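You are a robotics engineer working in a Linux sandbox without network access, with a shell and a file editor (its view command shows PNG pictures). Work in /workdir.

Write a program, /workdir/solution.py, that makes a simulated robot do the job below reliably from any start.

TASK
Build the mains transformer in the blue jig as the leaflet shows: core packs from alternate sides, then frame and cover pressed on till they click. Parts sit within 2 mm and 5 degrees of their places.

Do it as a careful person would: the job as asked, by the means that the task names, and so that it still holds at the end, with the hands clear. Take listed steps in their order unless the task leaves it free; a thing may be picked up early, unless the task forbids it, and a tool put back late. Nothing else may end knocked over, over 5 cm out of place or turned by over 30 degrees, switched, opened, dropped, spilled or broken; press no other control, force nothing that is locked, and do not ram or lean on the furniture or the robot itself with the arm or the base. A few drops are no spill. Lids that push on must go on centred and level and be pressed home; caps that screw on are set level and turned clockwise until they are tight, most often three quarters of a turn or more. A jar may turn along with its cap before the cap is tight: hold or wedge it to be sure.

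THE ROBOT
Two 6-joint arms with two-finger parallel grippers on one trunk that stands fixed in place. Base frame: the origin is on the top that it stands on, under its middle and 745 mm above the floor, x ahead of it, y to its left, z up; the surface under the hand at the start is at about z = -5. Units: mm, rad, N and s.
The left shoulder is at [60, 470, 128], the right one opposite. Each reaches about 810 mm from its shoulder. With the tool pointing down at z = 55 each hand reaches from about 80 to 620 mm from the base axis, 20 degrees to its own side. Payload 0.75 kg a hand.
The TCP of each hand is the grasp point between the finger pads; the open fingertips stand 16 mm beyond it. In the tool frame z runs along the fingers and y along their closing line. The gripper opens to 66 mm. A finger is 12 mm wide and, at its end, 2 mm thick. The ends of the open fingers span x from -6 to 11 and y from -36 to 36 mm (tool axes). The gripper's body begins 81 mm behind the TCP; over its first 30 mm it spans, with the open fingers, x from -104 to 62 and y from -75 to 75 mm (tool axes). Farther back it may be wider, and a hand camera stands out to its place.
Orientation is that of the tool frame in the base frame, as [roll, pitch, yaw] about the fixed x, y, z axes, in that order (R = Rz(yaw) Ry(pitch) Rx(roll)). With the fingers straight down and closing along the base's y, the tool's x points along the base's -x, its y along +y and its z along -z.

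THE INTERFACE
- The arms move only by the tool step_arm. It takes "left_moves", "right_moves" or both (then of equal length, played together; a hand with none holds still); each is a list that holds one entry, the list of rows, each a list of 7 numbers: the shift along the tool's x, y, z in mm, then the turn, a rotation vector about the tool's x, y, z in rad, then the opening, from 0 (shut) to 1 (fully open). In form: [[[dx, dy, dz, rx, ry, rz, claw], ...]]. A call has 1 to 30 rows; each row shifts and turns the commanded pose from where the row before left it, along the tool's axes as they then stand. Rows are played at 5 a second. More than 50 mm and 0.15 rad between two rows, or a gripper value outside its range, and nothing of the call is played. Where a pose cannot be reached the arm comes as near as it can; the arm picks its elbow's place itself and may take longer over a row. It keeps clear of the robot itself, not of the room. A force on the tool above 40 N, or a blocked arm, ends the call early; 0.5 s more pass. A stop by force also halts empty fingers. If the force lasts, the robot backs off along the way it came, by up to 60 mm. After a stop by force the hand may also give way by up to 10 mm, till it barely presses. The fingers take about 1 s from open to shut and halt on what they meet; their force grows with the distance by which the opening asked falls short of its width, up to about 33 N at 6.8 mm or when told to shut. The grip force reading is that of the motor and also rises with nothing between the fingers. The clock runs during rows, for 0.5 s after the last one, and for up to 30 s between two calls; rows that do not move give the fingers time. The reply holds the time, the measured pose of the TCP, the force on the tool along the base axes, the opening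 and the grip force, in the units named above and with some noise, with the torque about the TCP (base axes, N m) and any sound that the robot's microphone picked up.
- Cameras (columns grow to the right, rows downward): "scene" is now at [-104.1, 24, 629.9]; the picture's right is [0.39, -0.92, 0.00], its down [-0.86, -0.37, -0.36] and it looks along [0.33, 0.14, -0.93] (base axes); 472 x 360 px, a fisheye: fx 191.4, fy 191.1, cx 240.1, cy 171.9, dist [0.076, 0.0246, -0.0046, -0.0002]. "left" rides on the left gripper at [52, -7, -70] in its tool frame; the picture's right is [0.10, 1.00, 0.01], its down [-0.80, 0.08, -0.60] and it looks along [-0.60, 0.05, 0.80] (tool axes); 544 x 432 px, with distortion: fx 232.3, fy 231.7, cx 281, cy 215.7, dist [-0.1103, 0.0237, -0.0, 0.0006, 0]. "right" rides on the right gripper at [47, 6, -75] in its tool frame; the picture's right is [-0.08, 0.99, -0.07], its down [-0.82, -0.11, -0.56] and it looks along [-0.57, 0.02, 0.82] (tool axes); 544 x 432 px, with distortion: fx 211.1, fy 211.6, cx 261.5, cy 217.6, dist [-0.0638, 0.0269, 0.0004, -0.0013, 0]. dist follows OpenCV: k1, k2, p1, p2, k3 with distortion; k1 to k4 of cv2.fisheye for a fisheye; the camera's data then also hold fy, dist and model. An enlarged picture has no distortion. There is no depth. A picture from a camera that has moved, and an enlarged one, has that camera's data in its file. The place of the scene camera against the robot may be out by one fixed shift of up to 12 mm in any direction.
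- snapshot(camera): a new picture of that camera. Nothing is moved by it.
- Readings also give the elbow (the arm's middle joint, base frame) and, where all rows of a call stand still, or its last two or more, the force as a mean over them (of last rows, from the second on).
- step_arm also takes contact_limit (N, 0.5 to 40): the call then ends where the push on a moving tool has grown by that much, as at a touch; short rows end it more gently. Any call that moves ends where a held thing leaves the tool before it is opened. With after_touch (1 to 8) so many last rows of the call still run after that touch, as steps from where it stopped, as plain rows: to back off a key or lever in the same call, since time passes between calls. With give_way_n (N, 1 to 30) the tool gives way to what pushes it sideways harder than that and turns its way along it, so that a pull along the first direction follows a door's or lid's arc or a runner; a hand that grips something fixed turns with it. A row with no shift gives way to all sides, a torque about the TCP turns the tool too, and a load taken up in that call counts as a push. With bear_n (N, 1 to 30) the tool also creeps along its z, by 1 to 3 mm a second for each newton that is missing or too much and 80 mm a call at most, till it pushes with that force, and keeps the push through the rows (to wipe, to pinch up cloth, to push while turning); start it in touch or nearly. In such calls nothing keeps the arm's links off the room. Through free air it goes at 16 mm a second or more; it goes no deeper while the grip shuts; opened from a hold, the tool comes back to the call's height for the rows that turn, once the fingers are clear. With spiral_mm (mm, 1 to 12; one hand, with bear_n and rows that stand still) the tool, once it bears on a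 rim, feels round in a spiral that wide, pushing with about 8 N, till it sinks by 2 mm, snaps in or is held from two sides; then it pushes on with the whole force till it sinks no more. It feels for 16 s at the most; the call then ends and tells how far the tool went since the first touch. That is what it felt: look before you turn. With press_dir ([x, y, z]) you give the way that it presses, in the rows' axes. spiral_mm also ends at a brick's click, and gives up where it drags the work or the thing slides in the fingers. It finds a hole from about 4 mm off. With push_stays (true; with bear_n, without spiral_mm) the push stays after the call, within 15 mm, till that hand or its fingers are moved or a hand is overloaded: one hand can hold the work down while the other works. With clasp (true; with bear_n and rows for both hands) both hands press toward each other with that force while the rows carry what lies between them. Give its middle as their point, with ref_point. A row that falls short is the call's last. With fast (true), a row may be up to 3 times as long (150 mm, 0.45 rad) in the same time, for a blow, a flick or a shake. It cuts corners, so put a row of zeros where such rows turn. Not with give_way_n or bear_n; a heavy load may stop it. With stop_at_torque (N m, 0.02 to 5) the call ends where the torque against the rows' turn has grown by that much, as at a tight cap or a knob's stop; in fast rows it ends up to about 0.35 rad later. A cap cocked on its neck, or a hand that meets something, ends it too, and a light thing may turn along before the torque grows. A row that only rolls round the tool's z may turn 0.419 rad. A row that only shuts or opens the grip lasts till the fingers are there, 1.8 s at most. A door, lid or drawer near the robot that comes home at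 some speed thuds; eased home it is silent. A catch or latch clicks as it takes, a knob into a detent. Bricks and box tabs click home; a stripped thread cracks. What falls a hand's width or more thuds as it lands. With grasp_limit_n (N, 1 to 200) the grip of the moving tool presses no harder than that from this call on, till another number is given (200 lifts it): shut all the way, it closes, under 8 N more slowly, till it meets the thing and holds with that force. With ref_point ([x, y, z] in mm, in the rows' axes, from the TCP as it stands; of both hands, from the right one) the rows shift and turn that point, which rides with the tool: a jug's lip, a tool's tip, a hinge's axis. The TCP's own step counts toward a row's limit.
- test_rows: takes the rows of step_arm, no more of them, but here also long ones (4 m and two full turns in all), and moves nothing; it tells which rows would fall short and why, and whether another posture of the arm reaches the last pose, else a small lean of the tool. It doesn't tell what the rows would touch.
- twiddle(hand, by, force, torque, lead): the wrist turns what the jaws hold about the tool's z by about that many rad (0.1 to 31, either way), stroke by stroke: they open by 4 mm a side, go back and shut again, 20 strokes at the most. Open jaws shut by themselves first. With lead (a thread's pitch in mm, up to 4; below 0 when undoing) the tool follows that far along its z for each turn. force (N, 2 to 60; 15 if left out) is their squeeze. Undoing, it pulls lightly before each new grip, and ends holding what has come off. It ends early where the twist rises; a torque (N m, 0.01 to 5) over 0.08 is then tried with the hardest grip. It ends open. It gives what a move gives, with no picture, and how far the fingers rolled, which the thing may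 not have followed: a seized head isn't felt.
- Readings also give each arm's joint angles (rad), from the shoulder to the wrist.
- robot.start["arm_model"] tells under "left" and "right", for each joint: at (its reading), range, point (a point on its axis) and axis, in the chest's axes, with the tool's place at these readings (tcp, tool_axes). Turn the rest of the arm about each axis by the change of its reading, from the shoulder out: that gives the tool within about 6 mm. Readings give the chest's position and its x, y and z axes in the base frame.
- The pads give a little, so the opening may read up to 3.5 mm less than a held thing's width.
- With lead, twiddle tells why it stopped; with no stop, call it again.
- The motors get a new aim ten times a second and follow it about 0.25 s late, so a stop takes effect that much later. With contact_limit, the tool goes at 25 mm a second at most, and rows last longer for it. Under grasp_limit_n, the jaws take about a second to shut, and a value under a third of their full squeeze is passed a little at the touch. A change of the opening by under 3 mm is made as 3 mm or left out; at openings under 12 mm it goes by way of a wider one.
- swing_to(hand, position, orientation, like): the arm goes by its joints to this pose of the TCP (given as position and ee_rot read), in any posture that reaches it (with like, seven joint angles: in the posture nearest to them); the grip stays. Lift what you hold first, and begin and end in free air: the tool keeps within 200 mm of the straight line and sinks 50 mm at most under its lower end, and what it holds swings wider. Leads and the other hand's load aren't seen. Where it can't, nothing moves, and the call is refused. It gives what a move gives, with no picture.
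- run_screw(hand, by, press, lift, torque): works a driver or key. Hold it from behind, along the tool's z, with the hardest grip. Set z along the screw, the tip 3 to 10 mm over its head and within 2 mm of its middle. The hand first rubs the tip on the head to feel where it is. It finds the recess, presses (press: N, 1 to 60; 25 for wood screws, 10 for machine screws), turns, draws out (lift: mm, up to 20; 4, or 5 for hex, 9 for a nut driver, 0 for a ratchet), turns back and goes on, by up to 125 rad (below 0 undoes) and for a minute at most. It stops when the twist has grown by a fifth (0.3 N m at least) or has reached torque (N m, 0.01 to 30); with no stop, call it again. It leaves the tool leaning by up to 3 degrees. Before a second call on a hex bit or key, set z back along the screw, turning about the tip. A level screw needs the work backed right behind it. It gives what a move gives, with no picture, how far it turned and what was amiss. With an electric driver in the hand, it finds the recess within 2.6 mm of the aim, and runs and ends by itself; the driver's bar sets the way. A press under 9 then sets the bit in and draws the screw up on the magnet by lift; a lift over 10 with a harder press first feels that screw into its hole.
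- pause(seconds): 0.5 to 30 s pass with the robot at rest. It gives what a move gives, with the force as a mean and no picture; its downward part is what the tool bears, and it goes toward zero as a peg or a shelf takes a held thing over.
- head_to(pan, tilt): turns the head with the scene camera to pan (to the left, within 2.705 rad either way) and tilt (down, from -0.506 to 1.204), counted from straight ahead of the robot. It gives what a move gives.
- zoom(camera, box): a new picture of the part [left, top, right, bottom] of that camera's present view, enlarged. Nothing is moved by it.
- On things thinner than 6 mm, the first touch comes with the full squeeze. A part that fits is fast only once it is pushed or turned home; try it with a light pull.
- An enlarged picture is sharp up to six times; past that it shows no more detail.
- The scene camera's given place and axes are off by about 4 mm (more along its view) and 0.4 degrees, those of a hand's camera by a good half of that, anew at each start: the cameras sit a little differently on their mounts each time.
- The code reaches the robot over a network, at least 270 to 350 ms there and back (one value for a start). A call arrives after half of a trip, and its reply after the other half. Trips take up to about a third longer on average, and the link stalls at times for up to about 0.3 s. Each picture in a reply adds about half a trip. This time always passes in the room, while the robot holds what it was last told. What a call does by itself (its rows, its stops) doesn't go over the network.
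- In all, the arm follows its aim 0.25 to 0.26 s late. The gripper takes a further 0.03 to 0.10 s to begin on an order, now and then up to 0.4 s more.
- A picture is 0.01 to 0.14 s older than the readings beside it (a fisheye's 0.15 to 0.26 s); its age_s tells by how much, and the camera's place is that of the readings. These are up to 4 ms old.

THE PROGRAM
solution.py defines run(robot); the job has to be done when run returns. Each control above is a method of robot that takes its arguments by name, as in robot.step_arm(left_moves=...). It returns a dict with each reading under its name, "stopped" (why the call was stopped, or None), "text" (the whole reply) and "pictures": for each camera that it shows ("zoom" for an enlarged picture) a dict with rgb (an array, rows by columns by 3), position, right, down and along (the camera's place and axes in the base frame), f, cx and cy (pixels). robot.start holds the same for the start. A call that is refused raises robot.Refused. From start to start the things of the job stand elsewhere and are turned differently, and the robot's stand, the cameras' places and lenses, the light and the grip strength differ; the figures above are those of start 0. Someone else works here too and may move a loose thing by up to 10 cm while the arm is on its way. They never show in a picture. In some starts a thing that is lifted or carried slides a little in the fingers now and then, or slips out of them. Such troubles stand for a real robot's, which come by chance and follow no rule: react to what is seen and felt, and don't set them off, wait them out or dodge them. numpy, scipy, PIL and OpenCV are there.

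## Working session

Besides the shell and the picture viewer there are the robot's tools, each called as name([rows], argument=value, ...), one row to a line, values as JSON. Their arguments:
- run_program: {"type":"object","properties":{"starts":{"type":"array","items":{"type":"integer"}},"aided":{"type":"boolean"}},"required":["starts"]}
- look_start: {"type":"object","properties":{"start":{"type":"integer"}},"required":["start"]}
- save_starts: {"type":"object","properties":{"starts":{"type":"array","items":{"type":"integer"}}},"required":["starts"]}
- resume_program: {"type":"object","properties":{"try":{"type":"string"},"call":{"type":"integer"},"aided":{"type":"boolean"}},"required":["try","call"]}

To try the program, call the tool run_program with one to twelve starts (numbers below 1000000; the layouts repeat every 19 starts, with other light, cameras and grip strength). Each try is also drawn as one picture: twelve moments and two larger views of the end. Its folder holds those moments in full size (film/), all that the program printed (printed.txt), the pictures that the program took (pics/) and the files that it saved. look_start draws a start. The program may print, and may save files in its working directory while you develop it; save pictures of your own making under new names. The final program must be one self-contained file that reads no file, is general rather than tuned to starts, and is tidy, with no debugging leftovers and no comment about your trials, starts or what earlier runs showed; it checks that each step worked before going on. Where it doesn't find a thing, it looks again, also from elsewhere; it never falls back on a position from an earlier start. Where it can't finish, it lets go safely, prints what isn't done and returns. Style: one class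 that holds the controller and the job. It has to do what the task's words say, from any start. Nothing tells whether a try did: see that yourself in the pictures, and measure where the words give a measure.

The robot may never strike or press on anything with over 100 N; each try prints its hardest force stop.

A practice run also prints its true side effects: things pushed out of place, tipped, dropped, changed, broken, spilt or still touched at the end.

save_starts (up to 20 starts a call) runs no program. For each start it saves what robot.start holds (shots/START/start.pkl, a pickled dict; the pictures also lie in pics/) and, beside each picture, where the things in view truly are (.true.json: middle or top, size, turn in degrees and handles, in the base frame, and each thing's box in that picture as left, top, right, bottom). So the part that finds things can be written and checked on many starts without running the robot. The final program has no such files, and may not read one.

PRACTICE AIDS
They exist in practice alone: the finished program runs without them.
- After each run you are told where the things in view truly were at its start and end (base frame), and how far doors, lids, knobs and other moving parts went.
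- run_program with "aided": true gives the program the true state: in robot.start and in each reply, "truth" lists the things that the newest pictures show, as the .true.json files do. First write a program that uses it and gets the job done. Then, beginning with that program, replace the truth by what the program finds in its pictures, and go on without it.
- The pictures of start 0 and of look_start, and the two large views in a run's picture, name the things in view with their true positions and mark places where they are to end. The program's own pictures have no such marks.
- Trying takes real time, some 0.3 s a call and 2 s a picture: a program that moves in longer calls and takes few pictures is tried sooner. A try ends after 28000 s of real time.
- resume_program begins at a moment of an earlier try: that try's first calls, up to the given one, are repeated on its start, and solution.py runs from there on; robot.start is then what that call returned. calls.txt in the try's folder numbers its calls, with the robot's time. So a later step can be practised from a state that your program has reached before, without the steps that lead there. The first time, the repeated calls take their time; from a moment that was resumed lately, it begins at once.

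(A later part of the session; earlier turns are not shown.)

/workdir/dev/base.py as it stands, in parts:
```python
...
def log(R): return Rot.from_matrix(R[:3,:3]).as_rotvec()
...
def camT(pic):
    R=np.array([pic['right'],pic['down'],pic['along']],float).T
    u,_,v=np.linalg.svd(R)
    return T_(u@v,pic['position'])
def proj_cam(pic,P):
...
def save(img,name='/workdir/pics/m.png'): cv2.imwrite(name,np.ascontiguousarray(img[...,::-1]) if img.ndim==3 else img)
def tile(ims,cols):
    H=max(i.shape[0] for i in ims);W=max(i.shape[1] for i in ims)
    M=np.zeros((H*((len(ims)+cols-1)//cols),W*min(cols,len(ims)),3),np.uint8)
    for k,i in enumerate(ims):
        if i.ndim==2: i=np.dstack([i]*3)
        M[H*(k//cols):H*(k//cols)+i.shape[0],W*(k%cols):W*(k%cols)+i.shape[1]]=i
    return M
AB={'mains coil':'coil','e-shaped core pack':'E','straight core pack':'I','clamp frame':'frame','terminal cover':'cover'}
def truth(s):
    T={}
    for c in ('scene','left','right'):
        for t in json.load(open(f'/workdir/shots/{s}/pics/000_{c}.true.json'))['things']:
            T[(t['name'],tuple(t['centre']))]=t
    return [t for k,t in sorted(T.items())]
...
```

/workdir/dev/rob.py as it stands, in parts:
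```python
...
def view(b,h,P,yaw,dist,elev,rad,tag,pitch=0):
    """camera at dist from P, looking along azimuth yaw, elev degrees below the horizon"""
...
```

View /workdir/pics/m.png

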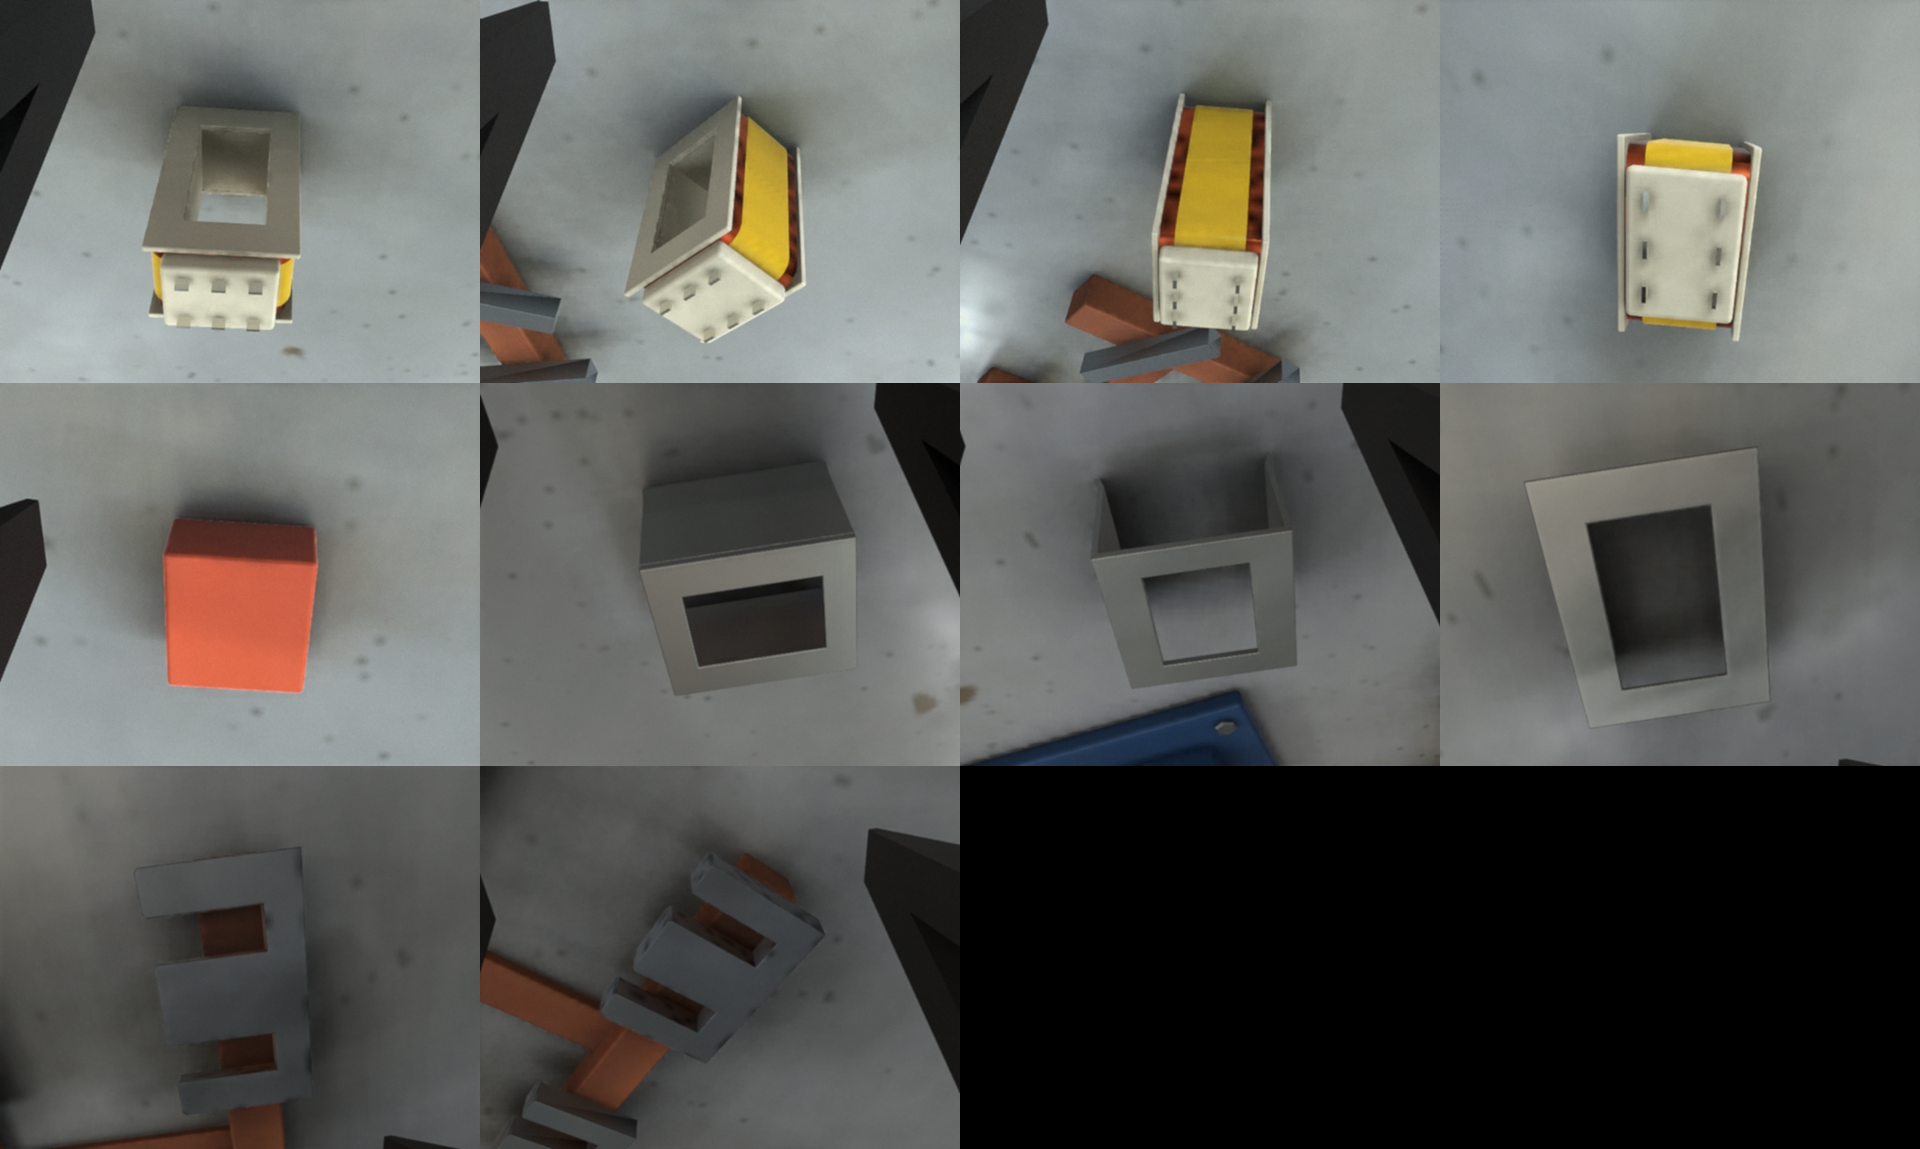

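```bash
cd /workdir/dev && python3 - <<'E'
from rob import *
from scipy.optimize import linprog
keys=[(k,i) for k in('E','I','coil','frame','cover') for i in range(3)]
A=[];b=[]
n=len(keys)+19
for s in range(19):
    T={AB.get(t['name']):t for t in truth(s)}
    for j,(k,i) in enumerate(keys):
        v=T[k]['size'][i]; r=np.zeros(n); r[j]=1; r[len(keys)+s]=1
        A+= [r,-r]; b+=[np.log(v+.5),-np.log(v-.5)]
bd=[(None,None)]*n; bd[1]=(np.log(54),)*2; bd[0]=(np.log(36),)*2;bd[3]=(np.log(9),)*2
for j in range(n):
    c=np.zeros(n);c[j]=1
    lo=linprog(c,A,b,bounds=bd);hi=linprog(-c,A,b,bounds=bd)
    print(keys[j] if j<len(keys) else j-len(keys), np.round(np.exp([lo.x[j],hi.x[j]]),3).tolist() if lo.success else None,end='; ')
L=pickle.load(open('../runs/007_start0/log.pkl','rb'))
P=[l for l in L if l[0]=='pic'][1::2]
ims=[]
for i in (0,2,3,6,8,9):
    im=P[i][3]['rgb'].astype(float); im=im[40:420,100:440]; lo,hi=np.percentile(im,[1,99.5])
    ims.append(cv2.resize(np.clip((im-lo)/(hi-lo)*255,0,255).astype(np.uint8),None,fx=1.8,fy=1.8,interpolation=cv2.INTER_CUBIC))
    print(P[i][3]['f'],P[i][3]['rgb'].shape)
save(tile(ims,3))
E
```

```text
('E', 0) [36.0, 36.0]; ('E', 1) [54.0, 54.0]; ('E', 2) [7.941, 8.053]; ('I', 0) [9.0, 9.0]; ('I', 1) [53.526, 54.207]; ('I', 2) [7.941, 8.053]; ('coil', 0) [25.961, 26.283]; ('coil', 1) [34.541, 34.885]; ('coil', 2) [55.946, 56.16]; ('frame', 0) [52.412, 52.767]; ('frame', 1) [53.526, 54.207]; ('frame', 2) [35.26, 35.649]; ('cover', 0) [29.118, 29.28]; ('cover', 1) [33.12, 33.539]; ('cover', 2) [14.88, 15.099]; 0 [0.991, 1.002]; 1 [1.056, 1.064]; 2 [0.986, 0.991]; 3 [1.042, 1.046]; 4 [0.919, 0.931]; 5 [0.995, 1.007]; 6 [1.071, 1.081]; 7 [0.939, 0.944]; 8 [0.958, 0.97]; 9 [1.071, 1.081]; 10 [1.046, 1.056]; 11 [0.944, 0.954]; 12 [1.042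, 1.046]; 13 [0.991, 1.002]; 14 [1.024, 1.028]; 15 [1.014, 1.021]; 16 [0.931, 0.935]; 17 [1.033, 1.042]; 18 [0.96, 0.972]; 710.4 (435, 544, 3)
709.9 (435, 544, 3)
627.9 (435, 544, 3)
666.2 (435, 544, 3)
543.8 (435, 544, 3)
653.2 (435, 544, 3)
```

View /workdir/pics/m.png

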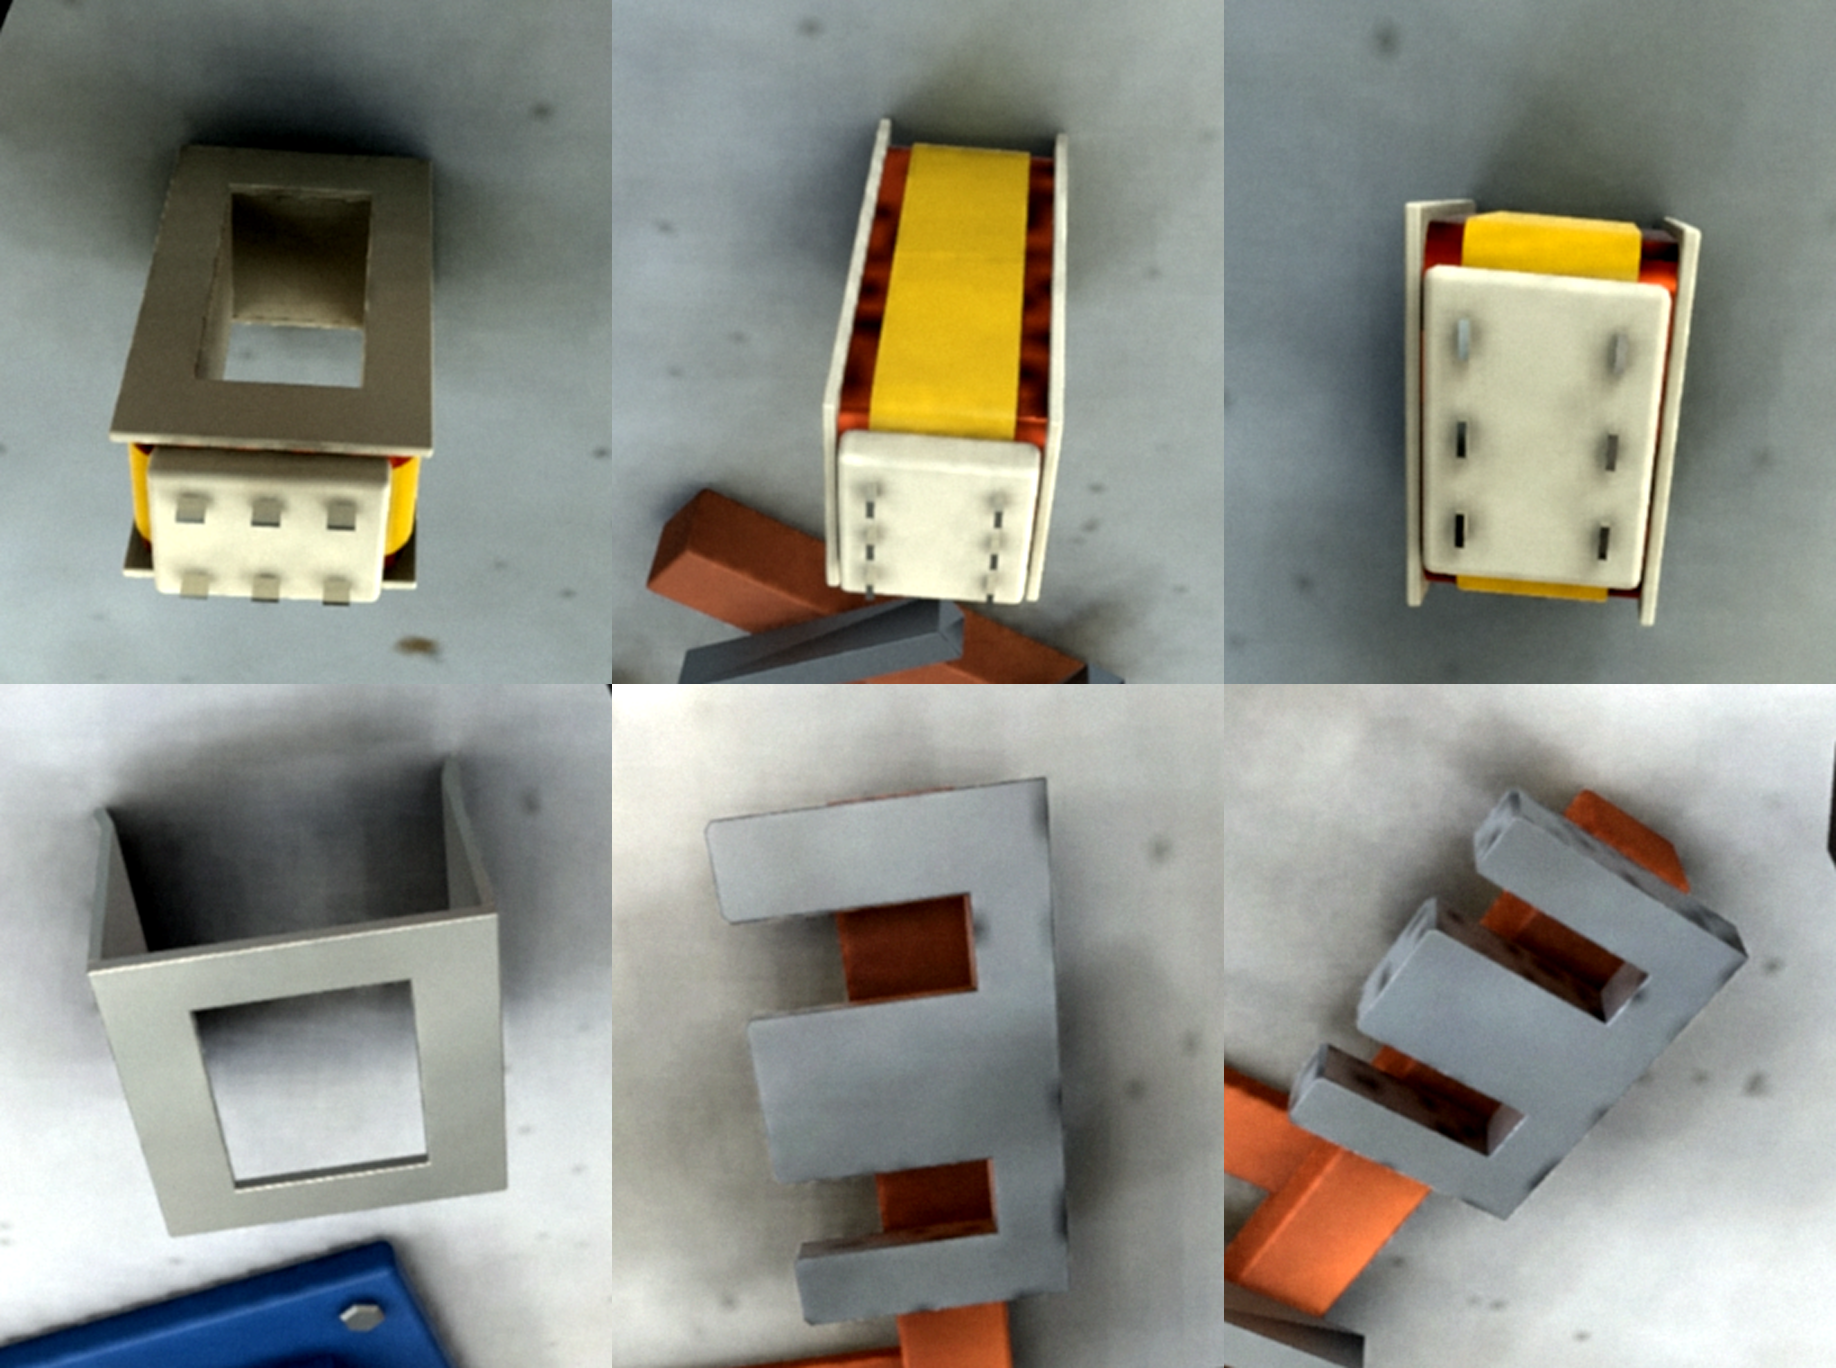

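```bash
mkdir -p /workdir/src && cd /workdir/src && cat > a_geom.py <<'E'
"""Builds an EI mains transformer in its jig with two soft-jointed arms.

The scene camera finds the things.  The hand cameras then measure, by fitting
solid models to edges, where a part lies, how it sits in the fingers and where
the jig is; every fine move closes the loop on these measurements.
Lengths are in mm, angles in rad, and poses are 4 x 4 matrices.
"""
import itertools

import cv2
import numpy as np
from scipy.spatial import ConvexHull
from scipy.spatial.transform import Rotation

HANDS = ("left", "right")
DEG = np.pi / 180


# ---------------------------------------------------------------- geometry

def frame(rot=None, at=None):
    pose = np.eye(4)
    if rot is not None:
        pose[:3, :3] = rot
    if at is not None:
        pose[:3, 3] = at
    return pose


def shift(x=0.0, y=0.0, z=0.0):
    return frame(at=(x, y, z))


def turn(x=0.0, y=0.0, z=0.0):
    """The pose that turns by a rotation vector."""
    return frame(cv2.Rodrigues(np.array([x, y, z], float))[0])


def inv(pose):
    return frame(pose[:3, :3].T, -pose[:3, :3].T @ pose[:3, 3])


def rotvec(pose):
    return Rotation.from_matrix(pose[:3, :3]).as_rotvec()


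def apply(pose, points):
    return np.asarray(points, float) @ pose[:3, :3].T + pose[:3, 3]


def gap(a, b):
    """Shift and rotation vector that lead from pose a to b, in the outer axes."""
    return np.r_[b[:3, 3] - a[:3, 3], rotvec(b[:3, :3] @ a[:3, :3].T)]


def nudged(pose, step):
    """The pose after a shift and a turn about its own origin, in the outer axes."""
    return frame(turn(*step[3:6])[:3, :3] @ pose[:3, :3], pose[:3, 3] + step[:3])


def yaw_of(pose):
    return np.arctan2(pose[1, 0] - pose[0, 1], pose[0, 0] + pose[1, 1])


def tilt_of(pose):
    return np.arccos(np.clip(pose[2, 2], -1, 1))


def flat(x, y, z, yaw):
    return shift(x, y, z) @ turn(z=yaw)


def norm(vector):
    return float(np.linalg.norm(vector))


E
cat > c_vision.py <<'E'
# ------------------------------------------------------------------ vision

class Body:
    """A shape of some scale at a pose."""

    def __init__(self, shape, pose, scale=1.0):
        self.shape, self.pose, self.scale = shape, pose, scale

    def at(self, pose):
        return Body(self.shape, pose, self.scale)

    def moved(self, by):
        return self.at(by @ self.pose)

    def corners(self):
        return apply(self.pose, self.shape.corners * self.scale)

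    def edges(self):
        return (apply(self.pose, self.shape.points * self.scale),
                self.shape.tangents @ self.pose[:3, :3].T)

    def hides(self, eye, points, grow=-0.05):
        """Which points the body, grown by a margin, hides from the eye."""
        back = inv(self.pose)
        eye = apply(back, eye) / self.scale
        rays = apply(back, points) / self.scale - eye
        hidden = np.zeros(len(rays), bool)
        for planes in self.shape.solids:
            rate = planes[:, :3] @ rays.T
            rate[np.abs(rate) < 1e-9] = 1e-9
            when = (grow - planes[:, 3] - planes[:, :3] @ eye)[:, None] / rate
            enter = np.where(rate < 0, when, 0).max(0)
            leave = np.where(rate > 0, when, 1).min(0)
            hidden |= enter < leave
        return hidden


def project(picture, points):
    """Pixels of points given in the camera's own frame, with its distortion."""
    x, y, z = np.moveaxis(np.asarray(points, float), -1, 0)
    k = picture.get("dist")
    if picture.get("model") == "fisheye":
        radius = np.hypot(x, y) + 1e-9
        angle = np.arctan2(radius, z)
        gain = angle * np.polyval([*k[::-1], 1], angle ** 2) / radius
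    else:
        gain = 1 / np.maximum(z, 1.0)
        if k is not None:
            square = np.minimum((x * x + y * y) * gain ** 2, 4)
            gain = gain * (1 + k[0] * square + k[1] * square ** 2)
    return np.stack([picture["f"] * gain * x + picture["cx"],
                     picture.get("fy", picture["f"]) * gain * y + picture["cy"]], -1)


def camera_pose(picture):
    u, _, v = np.linalg.svd(np.array([picture[k] for k in ("right", "down", "along")]).T)
    return frame(u @ v, picture["position"])


class View:
    """A picture without distortion, and the pose of its camera."""

    BINS = 12

    def __init__(self, picture, pose):
        self.picture, self.pose = picture, pose
        self.f = picture["f"]
        self.height, self.width = picture["rgb"].shape[:2]
        tone = np.log(picture["rgb"].astype(np.float32) + 25)
        grey = tone.mean(2, keepdims=True)
        self.tone = cv2.GaussianBlur(grey + 1.6 * (tone - grey), (0, 0), 0.8)
        self._maps = {}

    def pixels(self, points):
        local = apply(inv(self.pose), points)
        return project(self.picture, local), local[..., 2]

    def inside(self, uv, border=3):
        return ((uv[..., 0] > border) & (uv[..., 0] < self.width - 1 - border)
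                & (uv[..., 1] > border) & (uv[..., 1] < self.height - 1 - border))

    def colours(self, points):
        uv, _ = self.pixels(points)
        uv = np.round(uv[self.inside(uv, 0)]).astype(int)
        return self.picture["rgb"][uv[:, 1], uv[:, 0]].astype(float)

    def outline(self, bodies, others=(), clip=True):
        """Points and tangents of the bodies' edges that this camera can see."""
        points, tangents = map(np.concatenate, zip(*[b.edges() for b in bodies]))
        uv, depth = self.pixels(points)
        keep = (depth > 15) & (self.inside(uv) | (not clip))
        sight = points - self.pose[:3, 3]
        keep &= np.abs((sight * tangents).sum(1)) < 0.97 * np.linalg.norm(sight, axis=1)
        for body, grow in [(b, -0.05) for b in bodies] + [(b, b.shape.halo) for b in others]:
            keep[keep] = ~body.hides(self.pose[:3, 3], points[keep], grow)
        return points[keep], tangents[keep]

    def across(self, points, tangents):
        """Pixels, unit normals in the picture, and pixels to a mm along each edge."""
        uv, _ = self.pixels(points)
        along = self.pixels(points + 0.1 * tangents)[0] - uv
        length = np.linalg.norm(along, axis=1) + 1e-9
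        return uv, along[:, ::-1] * [-1, 1] / length[:, None], 10 * length

    def crossings(self, uv, normals, density, reach):
        """Offsets (pixels) and strengths (0 to 1) of the edges along each normal."""
        steps = np.arange(-reach - 2, reach + 3, dtype=np.float32)
        along = normals[:, ::-1] * [1, -1] * np.clip(0.45 * density, 0.8, 3.5)[:, None]
        profile = 0
        for tap in range(-2, 3):
            grid = ((uv + tap * along)[:, None] + steps[:, None] * normals[:, None])
            profile = profile + cv2.remap(self.tone, grid.astype(np.float32), None,
                                          cv2.INTER_LINEAR, borderMode=cv2.BORDER_REPLICATE)
        slope = np.linalg.norm(profile[:, 2:] - profile[:, :-2], axis=2) / 10
        base = cv2.morphologyEx(slope, cv2.MORPH_OPEN, np.ones((1, 9), np.uint8))[:, 1:-1]
        before, here, after = slope[:, :-2], slope[:, 1:-1], slope[:, 2:]
        peak = (here > before) & (here >= after)
        rise = (here - 0.7 * base) ** 2
        offsets = steps[2:-2] + peak * 0.5 * (after - before) / (
            np.abs(2 * here - before - after) + 1e-9)
        return offsets, peak * rise / (rise + 0.012 ** 2)

    def edge_maps(self, shrink):
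        """For each direction, how strongly an edge of it passes each coarse pixel."""
        if shrink not in self._maps:
            size = (self.width // shrink, self.height // shrink)
            maps = oriented_edges(self.tone, self.BINS, 1.0 if shrink > 2 else 0.6)
            grow = np.ones((shrink | 1, shrink | 1), np.uint8)
            self._maps[shrink] = np.array([cv2.GaussianBlur(cv2.resize(
                cv2.dilate(m, grow)[:size[1] * shrink, :size[0] * shrink], size,
                interpolation=cv2.INTER_AREA), (0, 0), 0.7) for m in maps])
        return self._maps[shrink]


def oriented_edges(tone, bins, blur, soft=0.008):
    """Thin edge maps of a picture, one for each direction of the edge's normal."""
    tone = cv2.GaussianBlur(tone, (0, 0), blur)
    gx = cv2.Sobel(tone, cv2.CV_32F, 1, 0) / 8
    gy = cv2.Sobel(tone, cv2.CV_32F, 0, 1) / 8
    xx, yy, xy = (gx * gx).sum(2), (gy * gy).sum(2), (gx * gy).sum(2)
    slope = np.sqrt(xx + yy)
    angle = 0.5 * np.arctan2(2 * xy, xx - yy)
    rows, cols = np.indices(slope.shape, np.float32)
    near, far = [[cv2.remap(slope, cols + d * np.cos(angle), rows + d * np.sin(angle),
                            cv2.INTER_LINEAR, borderMode=cv2.BORDER_REPLICATE)
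                  for d in (-step, step)] for step in (1.6, 4.0)]
    rise = np.maximum(slope - np.minimum(*far), 0) ** 2
    strength = (slope >= np.maximum(*near)) * rise / (rise + soft ** 2)
    return [strength * np.exp(9 * (np.cos(2 * (angle - np.float32(k * np.pi / bins))) - 1))
            for k in range(bins)]


def direction_bins(normals, bins):
    return np.round(np.arctan2(normals[:, 1], normals[:, 0]) * bins / np.pi).astype(int) % bins


def sweep(view, guesses, others, reach, keep=3, cell=1.0):
    """Slides each guess across the picture by up to reach (mm); gives the best bodies."""
    middle = guesses[0].corners().mean(0)
    density = view.f / max(view.pixels(middle)[1], 30)
    shrink = int(np.clip(round(density * cell), 1, 8))
    span = int(np.ceil(reach * density / shrink))
    maps = np.pad(view.edge_maps(shrink), ((0, 0), (2 * span, 2 * span), (2 * span, 2 * span)))
    found = []
    for body in guesses:
        points, tangents = view.outline([body], others, clip=False)
        if len(points) < 8:
            continue
        pick = slice(None, None, max(1, len(points) // 120))
        uv, normals, _ = view.across(points[pick], tangents[pick])
        cells = np.floor((uv + 0.5) / shrink).astype(int) + span
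        total = np.zeros((2 * span + 1, 2 * span + 1), np.float32)
        for (col, row), k in zip(cells, direction_bins(normals, view.BINS)):
            if 0 <= col < maps.shape[2] - 2 * span and 0 <= row < maps.shape[1] - 2 * span:
                total += maps[k, row:row + 2 * span + 1, col:col + 2 * span + 1]
        depth = np.median(view.pixels(points)[1])
        for _ in range(2):
            row, col = np.unravel_index(total.argmax(), total.shape)
            step = view.pose[:3, :2] @ [col - span, row - span] * shrink * depth / view.f
            found.append((total[row, col] / len(uv), body.moved(frame(at=step))))
            total[max(row - 2, 0):row + 3, max(col - 2, 0):col + 3] = 0
    found.sort(key=lambda item: -item[0])
    best = []
    for _, body in found:
        if all(np.abs(body.corners() - b.corners()).max() > 2.5 * cell for b in best):
            best.append(body)
            if len(best) == keep:
                break
    return best


class Fit:
    """Fits rigidly joined bodies to the edges in some views.

    The pose is that of the first body.  spread gives how far (x, y, z, three
    turns, scale) it may stray from the prior, along the views' outer axes.
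    """

    def __init__(self, views, bodies, spread, others=(), prior=None, reach=2.0):
        self.views, self.others = views, others
        self.pose, self.scale = bodies[0].pose, bodies[0].scale
        self._members = [(b.shape, inv(self.pose) @ b.pose) for b in bodies]
        self._prior = self.pose if prior is None else prior
        self._prior_scale = self.scale
        self._stiffness = 1 / np.asarray(spread, float) ** 2
        self.support, self.count = 0.0, 0
        self.information = np.diag(self._stiffness)
        for wide, narrow in ((reach, reach / 2), (reach / 2, reach / 5), (reach / 5, 0)):
            self._settle(wide, narrow)

    @property
    def bodies(self):
        return [Body(shape, self.pose @ place, self.scale) for shape, place in self._members]

    @property
    def body(self):
        return self.bodies[0]

    def _measure(self, view, wide):
        """The edges near the outline, and how each outline point moves with the pose."""
        points, tangents = view.outline(self.bodies, self.others)
        if len(points) < 4:
            return None
        uv, normals, along = view.across(points, tangents)
        local = apply(inv(view.pose), points)
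        density = view.f / local[:, 2]
        slant = -(normals * local[:, :2]).sum(1) / local[:, 2]
        pull = (np.c_[normals, slant] * density[:, None]) @ view.pose[:3, :3].T
        arm = points - self.pose[:3, 3]
        rates = np.c_[pull, np.cross(arm, pull), (arm * pull).sum(1)]
        reach = int(np.clip(2.2 * wide * np.median(density), 6, 60))
        offsets, strengths = view.crossings(uv, normals, along, reach)
        return rates, offsets, strengths, density, np.clip(along / density, 0.2, 1)

    def _settle(self, wide, narrow):
        data = [d for d in (self._measure(view, wide) for view in self.views) if d]
        if not data:
            self.support, self.count = 0.0, 0
            return
        strayed = np.r_[gap(self._prior, self.pose), np.log(self.scale / self._prior_scale)]
        step = np.zeros(7)
        for blur in np.linspace(wide, narrow, 8):
            normal = np.diag(self._stiffness)
            drive = -self._stiffness * (strayed + step)
            hits = total = 0.0
            for rates, offsets, strengths, density, share in data:
                sigma = np.hypot(0.7, (0.6 * blur + 0.12) * density)
                miss = offsets - (rates @ step)[:, None]
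                likely = strengths * np.exp(-0.5 * (miss / sigma[:, None]) ** 2)
                mass = likely.sum(1)
                weight = share * mass / (mass + 0.25) / sigma ** 2
                normal += (rates.T * weight) @ rates
                drive += rates.T @ (weight * (likely * miss).sum(1) / (mass + 1e-9))
                hits += (share * likely.max(1)).sum()
                total += share.sum()
            step += np.linalg.solve(normal, drive)
        self.pose = nudged(self.pose, step)
        self.scale *= np.exp(step[6])
        self.information, self.support, self.count = normal, hits / total, total


def spread(place, height, tilt, yaw, scale=1e-5):
    return [place, place, height, tilt, tilt, yaw, scale]


E
cat > b_shapes.py <<'E'
# ------------------------------------------------------------------ shapes

class Shape:
    """Convex solids that block the view, and sample points along visible edges."""

    def __init__(self, solids, lines, spacing=1.5, halo=0.4):
        self.halo = halo
        self.solids = [np.unique(ConvexHull(s).equations.round(6), axis=0) for s in solids]
        every = np.concatenate(solids)
        self.low, self.high = every.min(0), every.max(0)
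        self.corners = np.array(list(itertools.product(*zip(self.low, self.high))))
        points, tangents = [], []
        for a, b in np.asarray(lines, float):
            count = max(1, int(round(norm(b - a) / spacing)) - 1)
            points += [a + (b - a) * (k + 1) / (count + 1) for k in range(count)]
            tangents += [(b - a) / norm(b - a)] * count
        self.points, self.tangents = np.array(points), np.array(tangents)


def block(xs, ys, zs):
    return np.array(list(itertools.product(xs, ys, zs)), float)


def both(half):
    return (-half, half)


def loop(corners):
    return list(zip(corners, corners[1:] + corners[:1]))


def ring(x, y, z):
    """The outline of a level rectangle with these half sides."""
    return loop([(-x, -y, z), (x, -y, z), (x, y, z), (-x, y, z)])


def posts(x, y, low, high):
    return [((a, b, low), (a, b, high)) for a in both(x) for b in both(y)]


def cage(x, y, low, high):
    return ring(x, y, low) + ring(x, y, high) + posts(x, y, low, high)


def jig_shape(L=95, W=45, H=20, T=5, l=75, w=25, px=13.5, py=18, pd=8):
    """Origin: the middle of the pocket, level with the deck."""
    solids = [block(both(L), both(W), (-H, T - H)), block(both(l), both(w), (-H, -pd))]
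    solids += [block((s * px, s * l), both(w), (-pd - 1, 0)) for s in both(1)]
    solids += [block(both(l), (s * py, s * w), (-pd - 1, 0)) for s in both(1)]
    lines = cage(l, w, T - H, 0) + cage(px, py, -pd, 0) + ring(L, W, T - H) + ring(L, W, -H)
    return Shape(solids, lines, 2.5)


def coil_shape(x=13.05, y=17.35, h=49, t=1.2, ty=9.6, t0=7.5, t1=41.5, bx=11.5, by=13.5, bh=53,
               tx=8.3, wy=16.7):
    """Origin: the middle of its foot; the tunnel runs along x."""
    solids, lines = [], []
    for xs, half, zs in (((-x, t - x), y, (0, h)), ((x - t, x), y, (0, h)),
                         (both(x), wy - 0.2, (2, h - 2))):
        solids += [block(xs, (s * ty, s * half), zs) for s in both(1)]
        solids += [block(xs, both(half), z) for z in ((zs[0], t0), (t1, zs[1]))]
    solids.append(block(both(bx), both(by), (t1, bh)))
    for s in both(1):
        lines += loop([(s * x, -y, 0), (s * x, y, 0), (s * x, y, h), (s * x, -y, h)])
        lines += loop([(s * x, -ty, t0), (s * x, ty, t0), (s * x, ty, t1), (s * x, -ty, t1)])
    lines += posts(x - t, y, 0, h) + ring(bx, by, bh) + posts(tx, wy, 7, 42)
    return Shape(solids, lines)


def e_shape(c=1.0, wx=-9, y1=9, y2=18, h=8):
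    """Origin: the middle of its underside; the legs point along x."""
    legs = ((-27, -y2), (-y1, y1), (y2, 27))
    solids = [block((-18, wx), both(27), (0, h))]
    solids += [block((-18, 18 - c), ys, (0, h)) for ys in legs]
    plan = [(-18, -27), (18 - c, -27), (18 - c, -y2), (wx, -y2), (wx, -y1), (18 - c, -y1)]
    plan += [(a, -b) for a, b in plan[::-1]]
    lines = [line for z in (0, h) for line in loop([(a, b, z) for a, b in plan])]
    lines += [((a, b, 0), (a, b, h)) for a, b in plan]
    return Shape(solids, lines)


def box_shape(x, y, h):
    return Shape([block(both(x), both(y), (0, h))], cage(x, y, 0, h))


def frame_shape(x=26.3, y=27, h=35.5, t=2, ix=23.2, wx=15, wy=19, f=1):
    """Origin: the middle of its foot; the two legs stand on either side along x."""
    solids = [block((s * ix, s * x), both(y), (f, h)) for s in both(1)]
    solids += [block((s * wx, s * x), both(y), (h - t, h)) for s in both(1)]
    solids += [block(both(x), (s * wy, s * y), (h - t, h)) for s in both(1)]
    lines = ring(x, y, h) + ring(wx, wy, h) + ring(wx, wy, h - t)
    lines += posts(x, y, f, h) + posts(ix, y, 4, h - t)
    lines += [((s * x, -y, f), (s * x, y, f)) for s in both(1)]
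    lines += [((-ix, s * y, h - t), (ix, s * y, h - t)) for s in both(1)]
    return Shape(solids, lines)


E
cat > ../dev/lib.py <<'E'
import glob,pickle,json,time,sys
for _f in sorted(glob.glob('/workdir/src/[a-z]_*.py')): exec(compile(open(_f).read(),_f,'exec'))
from base import save,tile,start,truth,AB,loadpic
from base import pose as rpose
np.set_printoptions(precision=2,suppress=True,linewidth=170)
def draw(view,bodies,others=(),k=1.0,stretch=True,col=(0,255,0),im=None):
    if im is None:
        im=view.picture['rgb'].astype(float)
        if stretch:
            lo,hi=np.percentile(im,[0.5,99.5]); im=(im-lo)/(hi-lo)*255
        im=cv2.resize(np.clip(im,0,255).astype(np.uint8),None,fx=k,fy=k,interpolation=cv2.INTER_CUBIC if k>1 else cv2.INTER_AREA)
    if bodies:
        P,T=view.outline(bodies,others)
        if len(P):
          for u in (view.pixels(P)[0]+.5)*k-.5: cv2.circle(im,(int(u[0]*16),int(u[1]*16)),10,col,-1,cv2.LINE_AA,4)
    return im
def pics(run):
    return [l for l in pickle.load(open(glob.glob(f'/workdir/runs/{run:03d}_*/log.pkl')[0],'rb')) if l[0]=='pic']
def fitdims(fn,p0,free,items,rounds=4,reach=1.0):
    """items: list of [view,body]; refine shape parameters and poses jointly"""
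    p=dict(p0)
    for it in range(rounds):
        sh=fn(**p); n=len(free); H=np.eye(n)/2.0**2; g=np.zeros(n); sup=[]
        dP=[]
        for k in free:
            for e in (1e-3,-1e-3):
                s2=fn(**{**p,k:p[k]+e})
                if len(s2.points)==len(sh.points) and np.abs(s2.points-sh.points).max()<3e-3: break
            dP.append((s2.points-sh.points)/e)
        for itx in items:
            v,b=itx[:2]; oth=itx[2] if len(itx)>2 else ()
            sp=itx[3] if len(itx)>3 else spread(20,20,.1,.1)
            F=Fit([v],[Body(sh,b.pose,b.scale)],sp,oth,reach=reach); b=itx[1]=F.body; sup.append(F.support)
            pts,_=v.outline([b],oth); allp=b.edges()[0]
            idx=[np.abs(allp-q).sum(1).argmin() for q in pts]
            rates,off,st,den,share=F._measure(v,reach)
            sg=np.hypot(.7,max(.15,reach*(1-it/(rounds-1))*.8)*den)
            lk=st*np.exp(-.5*(off/sg[:,None])**2); m=lk.sum(1); w=share*m/(m+.25)/sg**2; r=(lk*off).sum(1)/(m+1e-9)
            J=np.stack([((d[idx]*b.scale)@b.pose[:3,:3].T*rates[:,:3]).sum(1) for d in dP],1)
            A=rates; AA=(A.T*w)@A+np.diag(1/np.array(sp)**2); AJ=(A.T*w)@J
            H+=(J.T*w)@J-AJ.T@np.linalg.solve(AA,AJ); g+=(J.T*w)@r-AJ.T@np.linalg.solve(AA,(A.T*w)@r)
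        d=np.linalg.solve(H,g)
        for k,x in zip(free,d): p[k]+=x
    sd=np.sqrt(np.diag(np.linalg.inv(H)))
    print({k:(round(float(p[k]),2),round(float(s),2)) for k,s in zip(free,sd)},np.array(sup))
    return p
import inspect
def defaults(fn): return {k:v.default+1e-4 for k,v in inspect.signature(fn).parameters.items()}
E
cd ../dev && cat > dims.py <<'E'
from lib import *
P=pics(7)[1::2]
T={'coil':(coil_shape,defaults(coil_shape),flat(338,232,-5,157*DEG)),'cover':(box_shape,dict(x=14.6,y=16.65,h=15),flat(243,409,-5,55*DEG)),'frame':(frame_shape,defaults(frame_shape),flat(124,-189,-5,32*DEG)),'E':(e_shape,defaults(e_shape),flat(-100,-210,9,28*DEG))}
items={}
for l in P:
    fn,p,pose=T[l[2]]; v=View(l[3],camera_pose(l[3])); sh=fn(**p)
    t=time.time()
    d=v.pose[:3,3]-pose[:3,3]; d/=norm(d)
    G=[Body(sh,frame(at=d*z)@pose@turn(z=a*DEG+f)) for a in(-6,-3,0,3,6) for z in(-12,-6,0,6,12) for f in ((0,np.pi) if l[2]=='E' else (0,))]
    C=sweep(v,G,(),25); t1=time.time()
    Fs=[Fit([v],[c],spread(20,20,.05,.1)) for c in C]; F=max(Fs,key=lambda f:f.support)
    print(l[1],l[2],[round(f.support,2) for f in Fs],gap(pose,F.pose)*[1,1,1,57.3,57.3,57.3],round(t1-t,2),round(time.time()-t1,2))
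    items.setdefault(l[2],[]).append([v,F.body])
fitdims(coil_shape,T['coil'][1],['x','h','t','ty','t0','t1','bx','by','bh','tx','wy'],items['coil'],8,1.5)
fitdims(frame_shape,T['frame'][1],['x','t','ix','wx','wy','f'],items['frame'],8,1.5)
fitdims(e_shape,T['E'][1],['c','wx','y1','y2','h'],items['E'],8)
save(tile([draw(v,[b],k=1.1)[20:480,80:540] for k in items for v,b in items[k]],4))
E
python3 dims.py
```

```text
left coil [np.float64(0.72), np.float64(0.72), np.float64(0.72)] [ 2.72 -4.95  6.65 -0.44 -0.12  1.58] 0.05 0.02
left coil [np.float64(0.77), np.float64(0.77), np.float64(0.77)] [ 2.93 -6.01  5.56  0.22 -0.9   1.09] 0.05 0.02
left coil [np.float64(0.6), np.float64(0.6), np.float64(0.56)] [ 2.12 -7.45  3.81 -0.23 -1.62  2.4 ] 0.05 0.02
left coil [np.float64(0.8), np.float64(0.78), np.float64(0.78)] [-1.46 -3.39  3.08  3.35 -0.18  0.87] 0.04 0.01
left cover [np.float64(0.68), np.float64(0.68), np.float64(0.69)] [ 4.69 -3.24  4.25 -0.84 -1.41  1.45] 0.04 0.01
right frame [np.float64(0.6), np.float64(0.61), np.float64(0.61)] [ 0.28  9.86 -1.57 -0.27  0.02  2.46] 0.05 0.02
right frame [np.float64(0.6), np.float64(0.6), np.float64(0.6)] [-4.42  8.56 -8.45  1.89 -0.16  2.89] 0.05 0.02
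right frame [np.float64(0.52), np.float64(0.48), np.float64(0.51)] [-1.2  10.05 -8.71  5.97  4.96  3.7 ] 0.05 0.02
right E [np.float64(0.63), np.float64(0.63), np.float64(0.52)] [-1.32  7.82 -2.77 -0.46  0.99  2.12] 0.08 0.02
right E [np.float64(0.76), np.float64(0.76), np.float64(0.76)] [-2.72  5.11 -2.43  0.5  -0.48  2.26] 0.06 0.02
{'x': (12.13, 0.05), 'h': (49.82, 0.18), 't': (0.02, 0.03), 'ty': (9.53, 0.04), 't0': (9.48, 0.11), 't1': (40.69, 0.17), 'bx': (11.39, 0.05), 'by': (12.99, 0.05), 'bh': (53.04, 0.16), 'tx': (8.62, 0.05), 'wy': (16.71, 0.06)} [0.75 0.7  0.92 0.82]
{'x': (25.21, 0.04), 't': (0.01, 0.04), 'ix': (23.58, 0.07), 'wx': (13.98, 0.02), 'wy': (18.21, 0.02), 'f': (-0.38, 0.14)} [0.77 0.75 0.79]
{'c': (0.14, 0.07), 'wx': (-8.96, 0.06), 'y1': (8.97, 0.03), 'y2': (18.11, 0.03), 'h': (7.71, 0.11)} [0.7 0.8]
```

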